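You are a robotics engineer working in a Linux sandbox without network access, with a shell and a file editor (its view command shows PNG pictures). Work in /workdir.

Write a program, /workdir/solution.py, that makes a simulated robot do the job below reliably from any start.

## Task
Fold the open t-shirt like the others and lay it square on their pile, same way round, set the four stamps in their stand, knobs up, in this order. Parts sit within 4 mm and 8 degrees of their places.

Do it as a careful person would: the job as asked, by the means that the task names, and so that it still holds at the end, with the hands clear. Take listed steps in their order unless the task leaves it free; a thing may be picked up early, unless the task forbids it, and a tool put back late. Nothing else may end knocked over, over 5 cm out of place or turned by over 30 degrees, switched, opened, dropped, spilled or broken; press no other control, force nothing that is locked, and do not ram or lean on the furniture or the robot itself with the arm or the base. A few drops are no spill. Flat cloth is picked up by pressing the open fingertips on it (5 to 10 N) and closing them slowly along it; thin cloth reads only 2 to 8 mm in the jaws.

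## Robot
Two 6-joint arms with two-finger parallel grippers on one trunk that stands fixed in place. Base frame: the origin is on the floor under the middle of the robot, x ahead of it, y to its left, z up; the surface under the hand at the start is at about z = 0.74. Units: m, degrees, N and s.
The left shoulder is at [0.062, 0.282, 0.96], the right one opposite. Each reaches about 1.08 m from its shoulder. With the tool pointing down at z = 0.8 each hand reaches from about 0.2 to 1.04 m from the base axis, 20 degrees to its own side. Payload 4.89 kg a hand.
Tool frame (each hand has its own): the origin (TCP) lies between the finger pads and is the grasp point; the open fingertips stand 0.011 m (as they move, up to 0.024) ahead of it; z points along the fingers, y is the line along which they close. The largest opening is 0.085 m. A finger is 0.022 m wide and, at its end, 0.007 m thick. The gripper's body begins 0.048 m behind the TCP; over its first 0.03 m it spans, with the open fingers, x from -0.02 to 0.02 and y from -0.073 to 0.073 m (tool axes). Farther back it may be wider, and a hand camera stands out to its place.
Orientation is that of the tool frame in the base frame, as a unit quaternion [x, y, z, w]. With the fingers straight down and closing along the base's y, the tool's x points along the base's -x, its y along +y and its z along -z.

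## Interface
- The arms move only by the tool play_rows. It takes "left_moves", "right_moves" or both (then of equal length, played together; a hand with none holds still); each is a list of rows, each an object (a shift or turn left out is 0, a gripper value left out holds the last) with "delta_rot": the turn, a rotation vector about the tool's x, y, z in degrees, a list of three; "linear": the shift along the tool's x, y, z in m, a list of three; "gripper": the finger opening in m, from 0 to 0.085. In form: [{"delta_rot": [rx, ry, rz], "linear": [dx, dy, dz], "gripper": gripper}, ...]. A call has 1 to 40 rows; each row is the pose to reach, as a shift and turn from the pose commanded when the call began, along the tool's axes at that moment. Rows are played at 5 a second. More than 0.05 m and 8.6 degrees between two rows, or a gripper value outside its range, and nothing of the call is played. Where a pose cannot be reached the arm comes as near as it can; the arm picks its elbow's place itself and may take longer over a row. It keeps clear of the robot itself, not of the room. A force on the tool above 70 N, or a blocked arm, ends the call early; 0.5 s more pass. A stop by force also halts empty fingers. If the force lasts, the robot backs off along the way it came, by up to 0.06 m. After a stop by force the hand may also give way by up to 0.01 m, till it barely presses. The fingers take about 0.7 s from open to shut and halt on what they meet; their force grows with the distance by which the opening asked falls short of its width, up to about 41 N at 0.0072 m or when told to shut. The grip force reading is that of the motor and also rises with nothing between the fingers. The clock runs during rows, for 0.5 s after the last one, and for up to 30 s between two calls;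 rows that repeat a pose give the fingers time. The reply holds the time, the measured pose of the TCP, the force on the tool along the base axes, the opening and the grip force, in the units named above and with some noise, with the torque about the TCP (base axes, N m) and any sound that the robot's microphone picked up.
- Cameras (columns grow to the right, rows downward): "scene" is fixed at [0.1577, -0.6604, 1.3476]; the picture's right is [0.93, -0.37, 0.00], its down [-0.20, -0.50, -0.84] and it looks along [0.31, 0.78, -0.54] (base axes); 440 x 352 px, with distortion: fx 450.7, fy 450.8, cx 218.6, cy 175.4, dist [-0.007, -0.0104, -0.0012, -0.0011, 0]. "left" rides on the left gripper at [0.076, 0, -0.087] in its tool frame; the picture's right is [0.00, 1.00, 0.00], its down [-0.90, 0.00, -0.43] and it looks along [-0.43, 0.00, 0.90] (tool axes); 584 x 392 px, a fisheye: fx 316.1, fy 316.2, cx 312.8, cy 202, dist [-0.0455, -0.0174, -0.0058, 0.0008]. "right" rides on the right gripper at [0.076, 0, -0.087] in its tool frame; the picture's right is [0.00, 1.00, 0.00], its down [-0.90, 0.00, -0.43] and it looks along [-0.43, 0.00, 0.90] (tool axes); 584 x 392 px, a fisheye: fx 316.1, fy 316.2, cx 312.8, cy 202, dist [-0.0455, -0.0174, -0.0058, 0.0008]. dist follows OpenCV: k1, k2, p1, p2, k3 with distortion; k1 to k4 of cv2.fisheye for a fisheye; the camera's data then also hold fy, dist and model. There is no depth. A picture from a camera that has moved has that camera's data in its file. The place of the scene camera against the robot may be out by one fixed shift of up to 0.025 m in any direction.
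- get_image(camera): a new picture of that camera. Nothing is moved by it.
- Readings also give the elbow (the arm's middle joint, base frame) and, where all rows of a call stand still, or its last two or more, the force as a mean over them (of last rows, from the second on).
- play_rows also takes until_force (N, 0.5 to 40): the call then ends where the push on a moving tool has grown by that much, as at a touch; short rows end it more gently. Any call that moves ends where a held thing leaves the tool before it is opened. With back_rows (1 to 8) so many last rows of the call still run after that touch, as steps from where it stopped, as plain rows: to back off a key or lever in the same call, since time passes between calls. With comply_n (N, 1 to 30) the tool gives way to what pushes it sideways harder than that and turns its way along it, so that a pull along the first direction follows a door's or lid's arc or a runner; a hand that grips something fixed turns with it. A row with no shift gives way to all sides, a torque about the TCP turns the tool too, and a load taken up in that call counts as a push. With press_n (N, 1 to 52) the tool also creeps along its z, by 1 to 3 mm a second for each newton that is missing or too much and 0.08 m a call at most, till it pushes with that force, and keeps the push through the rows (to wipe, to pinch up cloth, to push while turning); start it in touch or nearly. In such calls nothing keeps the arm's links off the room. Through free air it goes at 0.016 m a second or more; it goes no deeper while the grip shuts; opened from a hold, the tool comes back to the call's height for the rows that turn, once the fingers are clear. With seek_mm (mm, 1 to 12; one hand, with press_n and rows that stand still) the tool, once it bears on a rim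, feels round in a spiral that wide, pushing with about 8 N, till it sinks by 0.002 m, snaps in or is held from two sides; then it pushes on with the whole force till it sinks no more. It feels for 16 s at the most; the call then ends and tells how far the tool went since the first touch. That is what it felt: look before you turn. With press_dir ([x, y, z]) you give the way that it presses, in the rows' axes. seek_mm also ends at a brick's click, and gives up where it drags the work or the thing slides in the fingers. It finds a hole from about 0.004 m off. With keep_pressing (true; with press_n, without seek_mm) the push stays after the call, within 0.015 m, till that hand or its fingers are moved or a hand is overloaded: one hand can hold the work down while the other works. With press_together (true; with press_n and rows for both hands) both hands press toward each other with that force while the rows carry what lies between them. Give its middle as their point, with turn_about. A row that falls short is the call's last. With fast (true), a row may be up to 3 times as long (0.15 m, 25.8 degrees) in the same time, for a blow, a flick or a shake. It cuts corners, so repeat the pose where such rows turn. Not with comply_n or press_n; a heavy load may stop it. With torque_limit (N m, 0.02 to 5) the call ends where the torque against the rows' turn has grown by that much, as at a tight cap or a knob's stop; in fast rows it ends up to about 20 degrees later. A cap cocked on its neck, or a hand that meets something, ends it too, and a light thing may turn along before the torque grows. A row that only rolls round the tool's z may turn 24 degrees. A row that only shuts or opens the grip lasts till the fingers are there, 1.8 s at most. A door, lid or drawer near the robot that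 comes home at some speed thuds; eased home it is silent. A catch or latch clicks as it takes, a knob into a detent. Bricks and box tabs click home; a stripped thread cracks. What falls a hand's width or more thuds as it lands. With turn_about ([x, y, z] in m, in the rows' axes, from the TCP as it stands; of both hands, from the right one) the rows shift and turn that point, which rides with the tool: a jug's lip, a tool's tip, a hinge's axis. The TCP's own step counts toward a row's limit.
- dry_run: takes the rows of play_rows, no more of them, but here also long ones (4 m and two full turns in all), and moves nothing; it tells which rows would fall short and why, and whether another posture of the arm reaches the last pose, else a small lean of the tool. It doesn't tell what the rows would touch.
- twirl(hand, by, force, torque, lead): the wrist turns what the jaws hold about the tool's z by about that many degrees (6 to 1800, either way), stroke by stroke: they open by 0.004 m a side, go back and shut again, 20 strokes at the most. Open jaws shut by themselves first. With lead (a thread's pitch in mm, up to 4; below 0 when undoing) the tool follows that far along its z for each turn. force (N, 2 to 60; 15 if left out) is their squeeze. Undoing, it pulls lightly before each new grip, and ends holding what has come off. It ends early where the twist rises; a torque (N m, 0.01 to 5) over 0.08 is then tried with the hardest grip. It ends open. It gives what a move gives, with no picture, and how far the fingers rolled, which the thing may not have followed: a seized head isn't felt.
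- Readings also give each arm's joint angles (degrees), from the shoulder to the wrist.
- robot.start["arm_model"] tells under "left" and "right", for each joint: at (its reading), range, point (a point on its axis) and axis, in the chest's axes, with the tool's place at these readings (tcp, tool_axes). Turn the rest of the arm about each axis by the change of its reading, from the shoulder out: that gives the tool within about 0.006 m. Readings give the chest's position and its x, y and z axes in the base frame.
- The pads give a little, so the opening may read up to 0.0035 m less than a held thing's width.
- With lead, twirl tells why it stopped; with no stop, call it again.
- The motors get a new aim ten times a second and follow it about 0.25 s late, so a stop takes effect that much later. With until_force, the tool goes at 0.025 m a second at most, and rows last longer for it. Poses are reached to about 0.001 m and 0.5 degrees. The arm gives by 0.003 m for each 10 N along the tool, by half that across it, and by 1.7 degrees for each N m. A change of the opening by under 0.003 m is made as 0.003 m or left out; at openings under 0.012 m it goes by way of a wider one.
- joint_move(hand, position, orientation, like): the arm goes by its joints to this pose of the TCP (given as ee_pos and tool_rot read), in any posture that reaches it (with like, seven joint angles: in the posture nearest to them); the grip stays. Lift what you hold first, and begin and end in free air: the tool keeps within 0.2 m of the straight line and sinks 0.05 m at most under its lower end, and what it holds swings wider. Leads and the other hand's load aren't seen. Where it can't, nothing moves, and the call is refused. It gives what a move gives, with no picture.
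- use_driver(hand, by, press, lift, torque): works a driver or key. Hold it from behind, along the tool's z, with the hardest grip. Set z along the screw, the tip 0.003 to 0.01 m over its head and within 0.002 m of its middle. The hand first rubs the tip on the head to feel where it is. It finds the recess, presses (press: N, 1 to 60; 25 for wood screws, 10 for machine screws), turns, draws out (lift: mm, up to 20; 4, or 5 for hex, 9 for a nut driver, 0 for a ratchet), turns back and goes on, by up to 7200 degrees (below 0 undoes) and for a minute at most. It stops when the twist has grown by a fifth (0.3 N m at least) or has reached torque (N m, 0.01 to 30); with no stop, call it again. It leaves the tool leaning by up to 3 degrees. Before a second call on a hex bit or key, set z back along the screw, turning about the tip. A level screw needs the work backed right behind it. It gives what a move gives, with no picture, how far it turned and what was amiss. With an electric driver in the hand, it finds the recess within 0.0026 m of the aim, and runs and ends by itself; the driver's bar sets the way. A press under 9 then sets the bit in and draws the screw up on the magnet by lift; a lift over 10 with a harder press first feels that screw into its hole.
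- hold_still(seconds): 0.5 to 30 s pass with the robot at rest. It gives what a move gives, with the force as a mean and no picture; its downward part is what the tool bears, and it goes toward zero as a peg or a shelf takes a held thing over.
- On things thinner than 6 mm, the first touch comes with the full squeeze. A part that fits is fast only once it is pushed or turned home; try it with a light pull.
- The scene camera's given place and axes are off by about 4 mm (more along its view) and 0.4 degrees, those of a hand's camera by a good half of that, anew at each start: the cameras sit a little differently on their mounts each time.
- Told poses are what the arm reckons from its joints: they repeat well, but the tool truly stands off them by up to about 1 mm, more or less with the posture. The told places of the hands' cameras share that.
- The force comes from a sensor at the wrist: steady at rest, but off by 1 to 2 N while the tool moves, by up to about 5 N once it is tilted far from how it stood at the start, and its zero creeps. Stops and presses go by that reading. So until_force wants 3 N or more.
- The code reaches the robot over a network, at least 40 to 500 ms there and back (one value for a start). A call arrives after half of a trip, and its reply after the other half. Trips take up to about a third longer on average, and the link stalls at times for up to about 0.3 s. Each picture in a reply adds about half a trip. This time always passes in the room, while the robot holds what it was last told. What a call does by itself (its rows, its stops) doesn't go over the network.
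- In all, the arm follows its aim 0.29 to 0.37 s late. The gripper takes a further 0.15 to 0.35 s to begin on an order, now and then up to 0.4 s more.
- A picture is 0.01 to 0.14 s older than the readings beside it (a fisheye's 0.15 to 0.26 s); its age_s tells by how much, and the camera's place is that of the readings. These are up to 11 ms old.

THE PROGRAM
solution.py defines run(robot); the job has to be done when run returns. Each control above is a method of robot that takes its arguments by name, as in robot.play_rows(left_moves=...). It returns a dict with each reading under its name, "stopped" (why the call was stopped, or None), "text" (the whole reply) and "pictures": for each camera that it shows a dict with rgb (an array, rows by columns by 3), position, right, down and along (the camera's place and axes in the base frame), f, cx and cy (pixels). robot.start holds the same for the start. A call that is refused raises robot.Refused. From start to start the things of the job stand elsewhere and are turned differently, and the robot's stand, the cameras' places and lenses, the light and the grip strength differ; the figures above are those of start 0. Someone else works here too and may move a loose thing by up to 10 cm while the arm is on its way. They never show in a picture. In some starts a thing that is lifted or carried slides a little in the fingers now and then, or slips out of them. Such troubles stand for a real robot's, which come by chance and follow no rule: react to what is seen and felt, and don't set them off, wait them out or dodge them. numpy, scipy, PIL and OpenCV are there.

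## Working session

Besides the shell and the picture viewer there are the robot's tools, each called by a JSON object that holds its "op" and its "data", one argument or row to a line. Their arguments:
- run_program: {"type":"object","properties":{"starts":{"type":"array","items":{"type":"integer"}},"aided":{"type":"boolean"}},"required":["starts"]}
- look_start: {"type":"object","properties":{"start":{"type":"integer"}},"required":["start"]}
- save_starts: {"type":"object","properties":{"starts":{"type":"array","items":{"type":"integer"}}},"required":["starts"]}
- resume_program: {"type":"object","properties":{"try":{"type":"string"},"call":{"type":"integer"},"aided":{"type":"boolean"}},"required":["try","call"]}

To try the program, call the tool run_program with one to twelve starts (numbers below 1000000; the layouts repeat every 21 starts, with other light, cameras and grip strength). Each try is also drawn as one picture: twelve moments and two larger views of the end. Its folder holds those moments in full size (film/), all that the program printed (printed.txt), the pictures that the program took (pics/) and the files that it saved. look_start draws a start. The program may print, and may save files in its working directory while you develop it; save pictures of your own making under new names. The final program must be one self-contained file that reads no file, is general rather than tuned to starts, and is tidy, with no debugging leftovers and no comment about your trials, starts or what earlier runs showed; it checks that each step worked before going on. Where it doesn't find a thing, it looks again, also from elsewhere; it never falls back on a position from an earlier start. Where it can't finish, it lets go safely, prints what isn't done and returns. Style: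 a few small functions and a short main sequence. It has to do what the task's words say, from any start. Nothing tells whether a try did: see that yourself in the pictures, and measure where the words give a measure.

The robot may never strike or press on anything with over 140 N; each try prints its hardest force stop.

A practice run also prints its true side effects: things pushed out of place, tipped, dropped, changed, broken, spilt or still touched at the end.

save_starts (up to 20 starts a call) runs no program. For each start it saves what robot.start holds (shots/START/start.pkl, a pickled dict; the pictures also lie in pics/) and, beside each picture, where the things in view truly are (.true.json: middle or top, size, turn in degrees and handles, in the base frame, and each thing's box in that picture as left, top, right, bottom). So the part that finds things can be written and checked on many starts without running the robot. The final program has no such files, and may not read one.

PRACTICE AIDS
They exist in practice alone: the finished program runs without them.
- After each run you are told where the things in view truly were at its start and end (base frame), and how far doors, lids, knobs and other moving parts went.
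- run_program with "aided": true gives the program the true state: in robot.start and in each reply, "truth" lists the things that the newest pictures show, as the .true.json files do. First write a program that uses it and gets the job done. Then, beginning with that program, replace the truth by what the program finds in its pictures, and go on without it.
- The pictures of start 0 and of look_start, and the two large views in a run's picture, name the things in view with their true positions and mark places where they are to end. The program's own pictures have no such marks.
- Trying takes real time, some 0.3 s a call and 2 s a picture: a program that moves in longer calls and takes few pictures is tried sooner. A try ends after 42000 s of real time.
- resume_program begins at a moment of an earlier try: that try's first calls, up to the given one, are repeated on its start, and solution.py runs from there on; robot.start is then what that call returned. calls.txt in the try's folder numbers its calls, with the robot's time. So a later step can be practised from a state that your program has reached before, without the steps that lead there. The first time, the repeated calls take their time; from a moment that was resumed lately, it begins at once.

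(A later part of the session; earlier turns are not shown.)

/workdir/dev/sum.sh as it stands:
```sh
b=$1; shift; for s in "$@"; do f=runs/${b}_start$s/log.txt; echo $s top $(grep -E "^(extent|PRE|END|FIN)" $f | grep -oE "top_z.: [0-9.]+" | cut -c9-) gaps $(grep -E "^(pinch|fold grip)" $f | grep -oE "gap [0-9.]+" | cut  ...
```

```bash
cd /workdir; S="63 71 74 81 67 75 65 76 70 83 66 80"; RES=.0012 python3 dev/st3.py 027 $S; python3 dev/tr.py 027 $S; bash dev/sum.sh 027 $S; grep ^edges runs/027_*/log.txt | cut -c1-110; python3 dev/p4.py 027 $S
```

```text
63 cuffs (99 -45 22)(112 66 30) neck (202 0 2) box (-19 -69 14)(197 -81 7)(199 88 9)(-18 96 24) top 42
    END c (-15 4 53) neck (93 6 45) box (98 -51 47)(100 94 38)(-106 97 53)(-107 -95 61) tip (16 -50 43) top 75
71 cuffs (102 -37 27)(121 55 36) neck (204 -2 2) box (-20 -73 17)(200 -79 10)(194 94 11)(-21 93 22) top 47
    END c (-7 2 54) neck (109 14 43) box (-110 -80 53)(95 -78 46)(113 85 34)(-87 92 40) tip (27 -46 42) top 77
74 cuffs (101 -45 23)(121 43 35) neck (201 -4 2) box (-21 -70 18)(199 -76 2)(197 86 6)(-20 89 25) top 42
    END c (-10 6 53) neck (103 9 43) box (93 -84 42)(107 99 49)(-100 104 47)(-107 -85 58) tip (31 -21 43) top 73
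81 cuffs (111 -45 26)(128 54 35) neck (204 1 2) box (-7 -64 21)(205 -70 1)(204 83 4)(-17 84 9) top 52
    END c (-16 -13 56) neck (95 7 43) box (-111 -90 54)(92 -84 53)(93 80 48)(-110 57 51) tip (18 -94 49) top 79
67 cuffs (110 -34 24)(119 48 36) neck (198 -4 2) box (-14 -76 33)(194 -85 4)(187 96 6)(-15 85 14) top 66
    END c (-5 5 54) neck (109 12 43) box (-96 -83 51)(86 -93 54)(114 90 41)(-86 102 48) tip (26 -29 42) top 78
75 cuffs (105 -39 26)(104 72 33) neck (199 -9 2) box (-22 -73 21)(199 -81 2)(191 88 12)(-23 84 10) top 57
    END c (-6 -2 55) neck (105 9 49) box (85 -94 50)(130 52 38)(-81 95 60)(-108 -57 53) tip (-4 -86 43) top 77
65 cuffs (101 -44 21)(106 75 35) neck (203 -4 2) box (-20 -77 18)(204 -76 3)(197 86 6)(-21 93 19) top 47
    END c (-15 -6 55) neck (97 -1 44) box (86 -83 45)(113 64 39)(-100 84 62)(-113 -85 56) tip (0 -94 42) top 76
76 cuffs (103 -37 26)(107 68 38) neck (201 -5 2) box (-21 -75 17)(198 -82 8)(192 93 10)(-21 87 10) top 54
    END c (-11 4 54) neck (109 24 43) box (-106 -87 64)(95 -61 45)(110 94 36)(-101 92 43) tip (26 -58 43) top 72
70 cuffs (100 -42 25)(105 61 34) neck (201 -4 2) box (-22 -76 14)(197 -82 8)(195 88 5)(-22 88 10) top 49
    END c (-8 3 55) neck (100 3 43) box (-113 -82 58)(78 -79 50)(108 83 39)(-88 100 47) tip (17 -31 42) top 77
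83 cuffs (101 -39 30)(102 68 37) neck (200 -10 2) box (-22 -79 19)(200 -81 5)(192 87 11)(-21 86 20) top 51
    END c (-16 10 53) neck (98 23 43) box (-105 -89 60)(91 -74 45)(107 93 43)(-108 100 49) tip (18 -50 43) top 76
66 cuffs (101 -39 26)(115 52 40) neck (200 -5 2) box (-23 -76 13)(196 -83 9)(191 91 11)(-21 93 20) top 51
    END c (-10 6 53) neck (101 0 44) box (-109 -86 60)(93 -80 48)(108 89 36)(-94 111 45) tip (15 -26 42) top 78
80 cuffs (98 -34 29)(101 67 35) neck (198 -6 2) box (-24 -82 12)(199 -78 2)(190 91 11)(-23 90 19) top 51
    END c (-13 -5 54) neck (103 4 43) box (84 -94 45)(130 54 39)(-97 92 44)(-109 -85 64) tip (4 -89 43) top 75
63 top 0.815 gaps 0035 0035 0041 0084 0081 bad 0
71 top 0.817 gaps 0035 0035 0035 0088 008 bad 0
74 top 0.813 gaps 0036 0036 0036 0052 0084 0072 bad 0
81 top 0.819 gaps 0036 0032 0036 0108 bad 0
67 top 0.818 gaps 0023 0036 0036 0033 0076 0079 bad 0
75 top 0.817 gaps 0032 0035 0032 0076 0043 bad 0
65 top 0.816 gaps 0036 0036 0036 008 0077 bad 0
76 top 0.812 gaps 004 0036 0036 0079 0083 bad 0
70 top 0.817 gaps 0036 0031 0036 0088 0088 bad 0
83 top 0.816 gaps 0036 0036 0036 0079 0079 bad 0
66 top 0.818 gaps 004 004 004 0084 0087 bad 0
80 top 0.815 gaps 0036 0036 0031 0081 0087 bad 0
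runs/027_start63/log.txt:edges -0.112 0.045 0.04466666666666667 [{'centre': [0.455, -0.583, 0.798], 'corners':
runs/027_start63/log.txt:edges -0.098 0.094 0.002666666666666669 [{'centre': [0.452, -0.615, 0.797], 'corners'
runs/027_start65/log.txt:edges -0.114 0.046 0.04533333333333334 [{'centre': [0.746, 0.49, 0.798], 'corners': [
runs/027_start65/log.txt:edges -0.08 0.094 -0.009333333333333332 [{'centre': [0.756, 0.534, 0.798], 'corners':
runs/027_start66/log.txt:edges -0.12 0.04000000000000001 0.05333333333333332 [{'centre': [0.814, 0.645, 0.797]
runs/027_start66/log.txt:edges -0.106 0.096 0.006666666666666664 [{'centre': [0.803, 0.681, 0.797], 'corners':
runs/027_start67/log.txt:edges -0.116 0.040999999999999995 0.05000000000000001 [{'centre': [0.789, 0.459, 0.79
runs/027_start67/log.txt:edges -0.1 0.096 0.002666666666666669 [{'centre': [0.779, 0.494, 0.798], 'corners': [
runs/027_start70/log.txt:edges -0.116 0.044 0.04800000000000001 [{'centre': [0.833, 0.551, 0.8], 'corners': [[
runs/027_start70/log.txt:edges -0.098 0.096 0.0013333333333333346 [{'centre': [0.818, 0.584, 0.799], 'corners'
runs/027_start71/log.txt:edges -0.116 0.040999999999999995 0.05000000000000001 [{'centre': [0.423, -0.568, 0.7
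runs/027_start71/log.txt:edges -0.092 0.092 -0.0 [{'centre': [0.43, -0.607, 0.798], 'corners': [[0.343, -0.693
runs/027_start74/log.txt:edges -0.116 0.044 0.04800000000000001 [{'centre': [0.529, -0.587, 0.794], 'corners':
runs/027_start74/log.txt:edges -0.106 0.09 0.010666666666666666 [{'centre': [0.518, -0.62, 0.796], 'corners': 
runs/027_start74/log.txt:edges -0.10200000000000001 0.096 0.0040000000000000036 [{'centre': [0.517, -0.626, 0.
runs/027_start75/log.txt:edges -0.116 0.040999999999999995 0.05000000000000001 [{'centre': [0.808, 0.464, 0.79
runs/027_start75/log.txt:edges -0.094 0.094 -0.0 [{'centre': [0.812, 0.511, 0.799], 'corners': [[0.729, 0.608,
runs/027_start76/log.txt:edges -0.112 0.045 0.04466666666666667 [{'centre': [0.728, 0.561, 0.801], 'corners': 
runs/027_start76/log.txt:edges -0.096 0.09 0.0040000000000000036 [{'centre': [0.719, 0.591, 0.798], 'corners':
runs/027_start80/log.txt:edges -0.116 0.040999999999999995 0.05000000000000001 [{'centre': [0.779, 0.603, 0.79
runs/027_start80/log.txt:edges -0.08600000000000001 0.096 -0.006666666666666664 [{'centre': [0.79, 0.652, 0.79
runs/027_start81/log.txt:edges -0.084 0.073 0.00733333333333334 [{'centre': [0.824, -0.657, 0.799], 'corners':
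runs/027_start83/log.txt:edges -0.114 0.043 0.04733333333333334 [{'centre': [0.766, 0.576, 0.799], 'corners': 
runs/027_start83/log.txt:edges -0.098 0.088 0.006666666666666672 [{'centre': [0.763, 0.609, 0.797], 'corners':
63 est [4. 2.] -0.5 h 0.0405 | pre N 44 tip [ 14. -45.] sil -82 112 pr [-38.  57.] | fin N 7 tip [ 21. -49.] sil -96 98 pr [-33.  25.]
71 est [ 2. -5.] 0.0 h 0.0421 | pre N 48 tip [ 27. -42.] sil -82 116 pr [-28.  48.] | fin N 9 tip [ 30. -51.] sil -90 92 pr [-25.  25.]
74 est [1. 1.] -1.0 h 0.0418 | pre N 58 tip [ 29. -22.] sil -82 116 pr [-33.  55.] | fin N 8 tip [ 32. -22.] sil -94 102 pr [-30.  20.]
81 est [10.  1.] -0.5 h 0.0417 | pre N 2 tip [ 28. -94.] sil -88 84 pr [-40.   4.] | fin N 8 tip [ 27. -94.] sil -94 84 pr [-38.   4.]
67 est [ 3. -1.] -1.0 h 0.0422 | pre N 49 tip [ 31. -25.] sil -80 116 pr [-34.  52.] | fin N 9 tip [ 30. -31.] sil -94 102 pr [-29.  26.]
75 est [ 3. -3.] 0.0 h 0.0419 | pre N 46 tip [  8. -52.] sil -82 116 pr [-28.  56.] | fin N 6 tip [ -3. -90.] sil -94 94 pr [-22.  29.]
65 est [7. 0.] -1.0 h 0.0418 | pre N 45 tip [ 13. -57.] sil -80 114 pr [-30.  62.] | fin N -3 tip [  6. -94.] sil -96 82 pr [-31.  22.]
76 est [ 4. -0.] -1.0 h 0.0417 | pre N 48 tip [ 22. -54.] sil -80 112 pr [-29.  58.] | fin N 23 tip [ 30. -60.] sil -90 96 pr [-29.  29.]
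70 est [1. 0.] -0.5 h 0.0419 | pre N 43 tip [ 15. -31.] sil -82 116 pr [-31.  46.] | fin N 2 tip [ 18. -31.] sil -96 98 pr [-25.  25.]
83 est [ 2. -2.] -1.5 h 0.0419 | pre N 49 tip [ 16. -47.] sil -80 114 pr [-31.  53.] | fin N 19 tip [ 20. -53.] sil -88 100 pr [-31.  31.]
66 est [ 2. -2.] 0.0 h 0.0413 | pre N 41 tip [ 26. -22.] sil -82 120 pr [-30.  51.] | fin N -1 tip [ 18. -28.] sil -96 106 pr [-26.  24.]
80 est [ 3. -3.] 0.0 h 0.0416 | pre N 46 tip [  9. -51.] sil -82 116 pr [-28.  60.] | fin N 1 tip [  7. -93.] sil -96 86 pr [-28.  22.]
```

```bash
cd /workdir; cat dev/core.py; cat dev/shirt.py
```

```text
"""Folds a t-shirt on to its pile, then sets four stamps in their stand."""
from collections import namedtuple

import cv2
import numpy as np
from scipy.ndimage import binary_fill_holes, gaussian_filter1d
from scipy.optimize import least_squares
from scipy.spatial.transform import Rotation, Slerp

TABLE = 0.74
OPEN = 0.085
EASY_REACH = 0.55
UP = np.array([0.0, 0.0, 1.0])
CAMERA = np.array([0.076, 0, -0.087])
SEARCH_SPOTS = [np.array([x, y]) for x in (0.45, 0.75) for y in (-0.6, -0.2, 0.2, 0.6)]

# The outline of half a t-shirt: along it from the hem to the neck, and out from its middle line.
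HALF_SHIRT = np.array([(-0.22, 0), (-0.22, 0.166), (0.04, 0.169), (0.025, 0.206), (0.117, 0.259),
                       (0.186, 0.142), (0.228, 0.056), (0.215, 0.001)])
STAMP_RADIUS = 0.0233
KNOB_TOP = TABLE + 0.046
STAND_TOP = TABLE + 0.018
HOLE_FLOOR = TABLE + 0.006
PITCH = 0.056
HOLES = np.array([(PITCH * (i - 1.5), 0) for i in range(4)])

Pose = namedtuple('Pose', 'pos rot grip', defaults=[None])
Thing = namedtuple('Thing', 'name shape radius turn look z score')


class Trouble(Exception):
    """A step cannot be finished."""


# ---------------------------------------------------------------- geometry

def unit(degrees):
    return np.array([np.cos(np.radians(degrees)), np.sin(np.radians(degrees))])


def azimuth(vector):
    return np.degrees(np.arctan2(vector[1], vector[0]))


def wrap(degrees):
    return (degrees + 180) % 360 - 180


def spin(degrees):
    return Rotation.from_euler('z', degrees, degrees=True)


def orient(yaw, lean=(0, 0)):
    """Fingers down, turned by yaw, their tips swung by the level vector lean (degrees)."""
    swing = Rotation.from_rotvec([lean[1], -lean[0], 0], degrees=True)
    return swing * Rotation.from_euler('yz', [180, yaw], degrees=True)


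def yaw_of(pose):
    x, y, _, _ = pose.rot.as_quat()
    return wrap(2 * azimuth([y, -x]))


def tips_at(xy, height, rot, grip=None):
    """The pose that has the lowest edge of the nearly shut fingertips this high over the table."""
    x, y, z = rot.as_matrix().T
    edge = 0.011 * abs(x[2]) + 0.008 * abs(y[2])
    return Pose(np.r_[xy, TABLE + height + edge] - 0.023 * z, rot, grip)


def apart(a, b):
    return np.linalg.norm(a.pos - b.pos), np.degrees((a.rot.inv() * b.rot).magnitude())


def between(a, b, share):
    return Pose(a.pos + (b.pos - a.pos) * share, Slerp([0, 1], Rotation.concatenate([a.rot, b.rot]))(share), b.grip)


def shifted(pose, shift, grip=None):
    return Pose(pose.pos + shift, pose.rot, pose.grip if grip is None else grip)


class Frame:
    """Level axes on the table: u along the heading, v to its left."""

    def __init__(self, origin, heading):
        self.origin, self.heading = np.asarray(origin, float), heading
        self.axes = np.array([unit(heading), unit(heading + 90)])

    def at(self, uv):
        return self.origin + np.asarray(uv) @ self.axes

    def local(self, xy):
        return (np.asarray(xy) - self.origin) @ self.axes.T


# ---------------------------------------------------------------- moving

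class Hand:
    """One arm, moved through poses given in the base frame."""

    def __init__(self, robot, side):
        self.robot, self.side = robot, side
        self.base = np.array(robot.start['arm_model'][side]['point'][0][:2]) if 'arm_model' in robot.start else np.array([.06, .42 if side == 'left' else -.42])
        self.read(robot.start)
        self.aim = self.pose

    def read(self, reply):
        self.reply = reply
        self.pose = Pose(np.array(reply[self.side + '_ee_pos']), Rotation.from_quat(reply[self.side + '_tool_rot']))
        self.gap = reply[self.side + '_finger_gap']

    def rows(self, poses):
        back, turn, rows = self.aim.rot.inv(), np.zeros(3), []
        for pose in poses:
            direct = (back * pose.rot).as_rotvec(degrees=True)
            long_way = direct * (1 - 360 / (np.linalg.norm(direct) + 1e-9))
            turn = min(direct, long_way, key=lambda vector: np.linalg.norm(vector - turn))
            rows.append({'linear': back.apply(pose.pos - self.aim.pos).tolist(), 'delta_rot': turn.tolist(),
                         **({} if pose.grip is None else {'gripper': float(pose.grip)})})
        return {self.side + '_moves': rows}

    def move(self, ways, step=0.045, **options):
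        """Passes through the poses; tells whether the call ran to its end."""
        poses = []
        for a, b in zip([self.aim] + ways, ways):
            distance, turn = apart(a, b)
            count = int(max(distance / step, turn / 8.4)) + 1
            poses += [between(a, b, (i + 1) / count) for i in range(count)]
        for first in range(0, len(poses), 40):
            part = poses[first:first + 40]
            self.read(self.robot.play_rows(**self.rows(part), **options))
            miss, twist = apart(self.pose, part[-1])
            short = self.reply['stopped'] or miss > 0.008 or twist > 4
            self.aim = self.pose if short or 'press_n' in options else Pose(*part[-1][:2])
            if short:
                log('SHORT', round(miss, 4), round(twist, 1), part[-1].pos, ' '.join(l for l in self.reply['text'].split('\n') if not l.startswith(('left_', 'right_', 'chest', 'truth')))[:400])
                return False
        return True

    def go(self, ways, **options):
        if not self.move(ways, **options):
            raise Trouble(f"the {self.side} hand did not get through: {self.reply['stopped']}")

    def eased(self, pose, by):
        """The pose, moved toward where the arm reaches with ease (away from there, if by is below 0)."""
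        out = pose.pos[:2] - self.base
        excess = np.linalg.norm(out) - EASY_REACH
        return shifted(pose, np.r_[-unit(azimuth(out)) * np.sign(excess) * min(by, abs(excess)), 0])

    def route(self, pose, clear=0.1):
        """A way to the pose from above, turning so that the wrist stays off its stop."""
        rises = [max(0, TABLE + clear - p.pos[2]) for p in (self.aim, pose)]
        start, end = (self.eased(shifted(p, rise * UP), rise / 4) for p, rise in zip((self.aim, pose), rises))
        ahead = azimuth((start.pos + end.pos)[:2] / 2 - self.base)
        turn = wrap(yaw_of(end) - ahead) - wrap(yaw_of(start) - ahead)
        middle = between(start._replace(rot=spin(turn / 2) * start.rot), end._replace(rot=spin(-turn / 2) * end.rot), 0.5)
        distance, twist = apart(start, end)
        return [start._replace(grip=None), self.eased(middle, min(0.1, distance / 4 + twist / 1500)), end, pose]

    def reaches(self, pose, spare=0.012):
        """Whether the arm gets to the pose with a little to spare."""
        return 'short' not in self.robot.dry_run(**self.rows(self.route(pose) + [self.eased(pose, -spare)]))['text']

    def travel(self, pose, clear=0.1):
        self.go(self.route(pose, clear))

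    def park(self):
        pose = Pose(np.r_[self.base * (1, 1.3) + (0.38, 0), TABLE + 0.3], orient(0))
        if apart(self.aim, pose)[0] > 0.02:
            self.travel(pose)

    def settle(self):
        """Lets the arm come to rest; later moves are reckoned from where it then stands."""
        self.move([self.aim])
        self.aim = self.pose

    def picture(self):
        self.settle()
        return balanced(snap(self, TAG[0]))


def take(hands, xy):
    """The hand that stands nearer to the place; the other one makes room."""
    nearest, *others = sorted(hands, key=lambda hand: np.linalg.norm(hand.base - xy))
    for other in others:
        other.park()
    return nearest


def in_reach(hand, xy, height, yaw, lean, axis=None, spare=0.012):
    """Fingertips at xy, leaning no more than is needed beyond lean (along axis alone, if given) to get there."""
    out = unit(azimuth(xy - hand.base)) * np.sign(np.linalg.norm(xy - hand.base) - EASY_REACH)
    swing = out if axis is None else axis * np.sign(axis @ out)
    tilts = [lean * share + extra * swing for extra in range(0, 70, 5) for share in ((1, 0.5) if axis is None and extra > 10 else (1,))]
    for tilt in tilts:
        pose = tips_at(xy, height, orient(yaw, tilt))
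        if np.linalg.norm(tilt) < max(62, np.linalg.norm(lean) + 1) and hand.reaches(pose, spare):
            if np.linalg.norm(tilt - lean) > 0: log('  reach', xy, round(yaw), lean, tilt)
            return pose
    log('DRY', hand.robot.dry_run(**hand.rows(hand.route(tips_at(xy, height, orient(yaw, lean)))))['text'])
    raise Trouble(f'{xy.round(2)} is out of reach')


# ---------------------------------------------------------------- folding the t-shirt

# The hem's way to the collar: share of the distance, height, and lean of the fingers.
HEM_ARCH = [(0.06, 0.04, 15), (0.22, 0.09, 40), (0.45, 0.125, 55), (0.7, 0.125, 60), (0.9, 0.08, 60), (1, 0.04, 55)]
HALFWAY = -0.027
TRIES = 5


def closing_yaw(hand, xy, heading):
    """Of the two yaws that close the fingers along the heading, the one that twists the wrist less."""
    return min((heading + 90, heading - 90), key=lambda yaw: abs(wrap(yaw - azimuth(xy - hand.base))))


def pinch(hand, xy, facing, opening=0.03):
    """Presses the open fingertips on the cloth and shuts them the way they face; tells if both layers came."""
    yaw = closing_yaw(hand, xy, facing)
    pose = in_reach(hand, xy, 0.005, yaw, np.zeros(2), unit(yaw), 0.004)._replace(grip=opening)
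    hand.travel(shifted(pose, 0.02 * UP))
    hand.go([pose])
    creep = np.r_[-0.003 * unit(facing), 0]
    shutting = [shifted(pose, creep * share, opening * (1 - share) * (share < 0.8)) for share in (0.17, 0.34, 0.51, 0.68, 1)]
    hand.move([pose] * 4 + shutting + shutting[-1:] * 3, press_n=7, press_dir=pose.rot.inv().apply(-UP).tolist())
    say(hand, 'pinch')
    if 0.0026 < hand.gap < 0.015:
        return True
    hand.move([shifted(hand.aim, 0.004 * UP, opening)] * 2)
    return False


def release(hand, opening, way=None):
    """Opens the upper finger more than the lower one and draws both out of the cloth, backward or the given way."""
    _, y, z = hand.aim.rot.as_matrix().T
    opened = shifted(hand.aim, 0.5 * opening * y * y[2], opening)
    hand.move([opened] * 3 + [shifted(opened, -0.035 * z if way is None else np.r_[way, 0.004])], step=0.02)


def fold_in_half(hand, shirt):
    """Brings the hem over to the collar."""
    back = shirt.heading + 180
    for _ in range(TRIES):
        points = outline(hand, shirt, (-0.1, 0), TABLE + 0.004)
        hem = points[abs(points[:, 1]) < 0.02, 0].min()
        log('hem', hem)
        if hem > HALFWAY - 0.025:
            return
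        start = hem + 0.022
        if pinch(hand, shirt.at((start, 0)), back):
            yaw = yaw_of(hand.aim)
            hand.move([in_reach(hand, shirt.at((start + 2 * (HALFWAY - start) * share, 0)), height, yaw, lean * unit(back))
                       for share, height, lean in HEM_ARCH], step=0.03)
            say(hand, 'over')
            release(hand, 0.03)
    raise Trouble('the hem did not fold over')


def turn_over(hand, xy, lean, height):
    """Carries the pinched cloth in an arch to xy, the fingertips trailing, and lets go."""
    start = hand.aim
    end = in_reach(hand, xy, height, yaw_of(start), lean)
    shares = np.linspace(0, 1, 13)[1:]
    eased = 0.35 * (1 - np.cos(np.pi * shares)) + 0.3 * shares
    hand.move([shifted(between(start, end, e), 0.075 * np.sin(np.pi * s) * UP) for s, e in zip(shares, eased)])
    say(hand, 'over')
    release(hand, 0.03)


def fold_side(hand, shirt, side, overlap, height):
    """Turns one side in by its sleeve, which is let go this far past the middle line and this high."""
    for _ in range(TRIES):
        points = outline(hand, shirt, (0.09, 0.12 * side), TABLE + 0.008)
        upper = points[points[:, 0] > 0]
        cuff = upper[(upper[:, 1] * side).argmax()]
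        log('cuff', cuff)
        if cuff[1] * side < 0.13:
            return
        if pinch(hand, shirt.at(cuff - (0.015, 0.032 * side)), shirt.heading - 60 * side):
            turn_over(hand, shirt.at((0.095, -overlap * side)), V['sl'] * unit(shirt.heading + 90 * side), height)
    raise Trouble('a sleeve did not fold in')


# ---------------------------------------------------------------- laying it on the pile

# A grip on a folded edge: lean and opening of the fingers, and the lower fingertip's depth past the edge and
# height over the ground: as it comes down, before the fingers shut, and once they are shut.
Bite = namedtuple('Bite', 'lean opening down before shut')
DEEP_BITE = Bite(58, 0.075, (-0.008, 0.001), (0.045, 0.001), (0.06, 0.016))
LIGHT_BITE = Bite(40, 0.055, (-0.012, 0.011), (-0.01, 0.01), (0.02, 0.016))
HANG = 0.12
TUG = [(0.1, 0.012), (0.4, 0.017), (0.8, 0.012), (1, -0.003)]
# The way down on to the pile: distance from its end and height, both in hanging lengths, and lean of the fingers.
LAY_DOWN = [(-1.6, 1.1, 25), (-1.15, 1.1, 30), (-0.72, 0.88, 50), (-0.35, 0.62, 60), (-0.1, 0.27, 60), (0, 0, 60)]


def find_pile(hands, shirt):
    def beside_shirt(places):
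        return np.linalg.norm(places - shirt.origin, axis=-1) > 0.3

    return locate(hands, PILE, shirt.at([(0, -0.4), (0, 0.4)]), beside_shirt)


def survey_pile(hand, rough):
    """The pile's frame, heading from its printed end to its collar, and its height, which is found by touch."""
    TAG[0] = 'pile'
    picture = look(hand, rough.origin)
    over = in_reach(hand, rough.origin, 0.12, azimuth(rough.origin - hand.base), np.zeros(2))._replace(grip=0)
    hand.travel(over)
    hand.settle()
    hand.move([shifted(over, -0.115 * UP)], until_force=3)
    say(hand, 'touch')
    height = hand.pose.pos[2] - 0.023 + 0.0008 * hand.reply[hand.side + '_ft_force'][2] - TABLE

    def dye_behind(heading):
        return blue_dye(*colours(picture, rough.origin - 0.05 * unit(heading) + grid(0.04, 0.002), TABLE + height)).mean()

    headings = min(rough.heading + np.arange(0, 360, 90), key=dye_behind) + np.arange(-8, 8.1, 0.5)
    _, pile = match(picture, PILE._replace(z=TABLE + height - 0.007), rough.origin, 0.025, headings, 0.0015)
    log('pile', pile.origin, pile.heading, height, things(hand, 'folded blue t-shirt'))
    return pile, height


def grip_edge(hand, edge, inward, ground, bite):
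    """Pushes one finger against a folded edge, along the heading inward, while the other comes down on it."""
    rot = in_reach(hand, edge - 0.012 * unit(inward), ground, closing_yaw(hand, edge, inward), bite.lean * unit(inward), unit(inward)).rot
    _, y, z = rot.as_matrix().T
    y = y * np.sign(y[:2] @ unit(inward))

    def lower_tip_at(place, opening):
        ahead = np.sqrt(0.057 ** 2 - (opening / 2 - 0.007) ** 2) - 0.033
        tip = np.r_[edge + place[0] * unit(inward), TABLE + ground + place[1] + 0.007 * abs(y[2])]
        return Pose(tip - ahead * z + opening / 2 * y, rot, opening)

    down = lower_tip_at(bite.down, bite.opening)
    hand.travel(shifted(down, 0.03 * UP), clear=ground + 0.1)
    hand.go([shifted(down, 0.01 * UP), down])
    hand.move([lower_tip_at(bite.before, bite.opening)], step=0.01); snap(hand, 'under')
    shutting = [lower_tip_at(np.average([bite.before, bite.shut], 0, [1 - share, share]), bite.opening * (1 - share))
                for share in np.arange(1, 9) / 8]
    hand.move(shutting + shutting[-1:] * 2)
    say(hand, 'fold grip'); snap(hand, 'grip')
    if hand.gap < 0.002:
        release(hand, 0.04, -0.02 * unit(inward))
    return hand.gap < 0.03


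def lift_packet(hand, shirt, side):
    """Takes the folded shirt by one side, along with the sleeve that lies on top, and stands it up on the other."""
    inward = shirt.heading - 90 * side
    TAG[0] = 'packet'
    for _ in range(TRIES):
        points = outline(hand, shirt, (0.1, 0), TABLE + 0.015)
        middle = (points[abs(points[:, 1]) < 0.02, 0].min() + points[:, 0].max()) / 2 + 0.005
        edge = shirt.at((middle, side * (side * points[abs(points[:, 0] - middle) < 0.01, 1]).max()))
        log('extent', points.min(axis=0), points.max(axis=0), shirt.local(edge))
        if grip_edge(hand, edge, inward, 0, V['deep']):
            yaw, hinge = yaw_of(hand.aim), edge + (V['deep'].shut[0] + HANG) * unit(inward)
            hand.go([in_reach(hand, hinge - HANG * unit(angle)[0] * unit(inward), 0.015 + HANG * unit(angle)[1], yaw,
                              DEEP_BITE.lean * (1 - angle / 90) * unit(inward), unit(inward)) for angle in (20, 45, 70, 90)], step=0.03)
            return
    raise Trouble('the folded t-shirt could not be picked up')


def carry_out(hand, ways, yaw, out, step):
    """Takes the held edge through (place, height, lean) with room to draw back along out, and lets go there."""
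    room = 0.06 * out
    poses = [shifted(in_reach(hand, xy + room, height, yaw, -lean * out, out, 0.004), np.r_[-room, 0]) for xy, height, lean in ways]
    if len(poses) > 4:
        hand.move(poses[:2], step=step); snap(hand, 'hang'); poses = poses[2:]
    hand.move(poses, step=step)
    say(hand, 'laid')
    release(hand, 0.04, room)


def lay_on_pile(hand, shirt, pile, height, side):
    """Turns the packet over like a page on to the pile, a little short of its far side."""
    lift_packet(hand, shirt, -side)
    out, end = unit(pile.heading + 90 * side), pile.at((V['gu'], V['last'] * side))
    ways = [(end + along * HANG * out, height + 0.012 + up * HANG, lean) for along, up, lean in LAY_DOWN]
    carry_out(hand, ways, yaw_of(hand.aim) + pile.heading - shirt.heading, out, 0.03)


def draw_square(hand, pile, height, side):
    """Draws the far edge out, which the near one follows by half, till both lie alike over those of the pile."""
    out = unit(pile.heading + 90 * side)
    for widest, tag in zip((V['slung'], 1, 1), ('pre', 'mid', 'mid')):
        TAG[0] = tag
        points = outline(hand, pile, (0, 0), TABLE + height + 0.02)
        across = side * points[abs(points[:, 0]) < 0.06, 1]
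        near, far = across.min(), min(across.max(), across.min() + widest)
        pull = -(near + far) * 2 / 3
        log('edges', near, far, pull, things(hand, 'blue t-shirt'))
        if near < -0.16:
            raise Trouble('a sleeve hangs off the pile')
        if pull < 0.008:
            return
        edge = pile.at((V['tu'], far * side))
        if grip_edge(hand, edge, azimuth(-out), height, V['light']):
            start, way = edge - V['light'].shut[0] * out, (pull + 0.007) * out
            ways = [(start + share * way, height + V['light'].shut[1] + up, LIGHT_BITE.lean) for share, up in TUG]
            carry_out(hand, ways, yaw_of(hand.aim), out, 0.015)


def pat_flat(hand, pile, height):
    """Presses the open fingertips on the shirt, spot by spot."""
    yaw = closing_yaw(hand, pile.origin, pile.heading)
    spots = [in_reach(hand, pile.at(uv), height + 0.055, yaw, np.zeros(2))._replace(grip=0.06) for uv in V['pat']]
    hand.travel(spots[0], clear=height + 0.1)
    for spot in spots:
        hand.move([spot] + [shifted(spot, -depth * UP) for depth in (0.038, V['pd'], V['pd'])]); say(hand, 'pat')
        hand.move([spot])


def fold_shirt(hands):
    shirt = locate(hands, SHIRT, [glimpse(hands[0].robot, SHIRT)])
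    log('SHIRT', shirt.origin, shirt.heading)
    rough = find_pile(hands, shirt)
    hand, side = take(hands, rough.origin), np.sign(shirt.local(rough.origin)[1])
    TAG[0] = 'flat'
    fold_in_half(hand, shirt)
    TAG[0] = 'half'
    fold_side(hand, shirt, -side, V['sv'][0], 0.035)
    fold_side(hand, shirt, side, V['sv'][1], 0.04)
    pile, height = survey_pile(hand, locate([hand], PILE, [rough.origin], lambda places: np.linalg.norm(places - shirt.origin, axis=-1) > 0.3))
    lay_on_pile(hand, shirt, pile, height, side)
    draw_square(hand, pile, height, side)
    pat_flat(hand, pile, height)
    inspect(hand, shirt, pile, 'fin')
```

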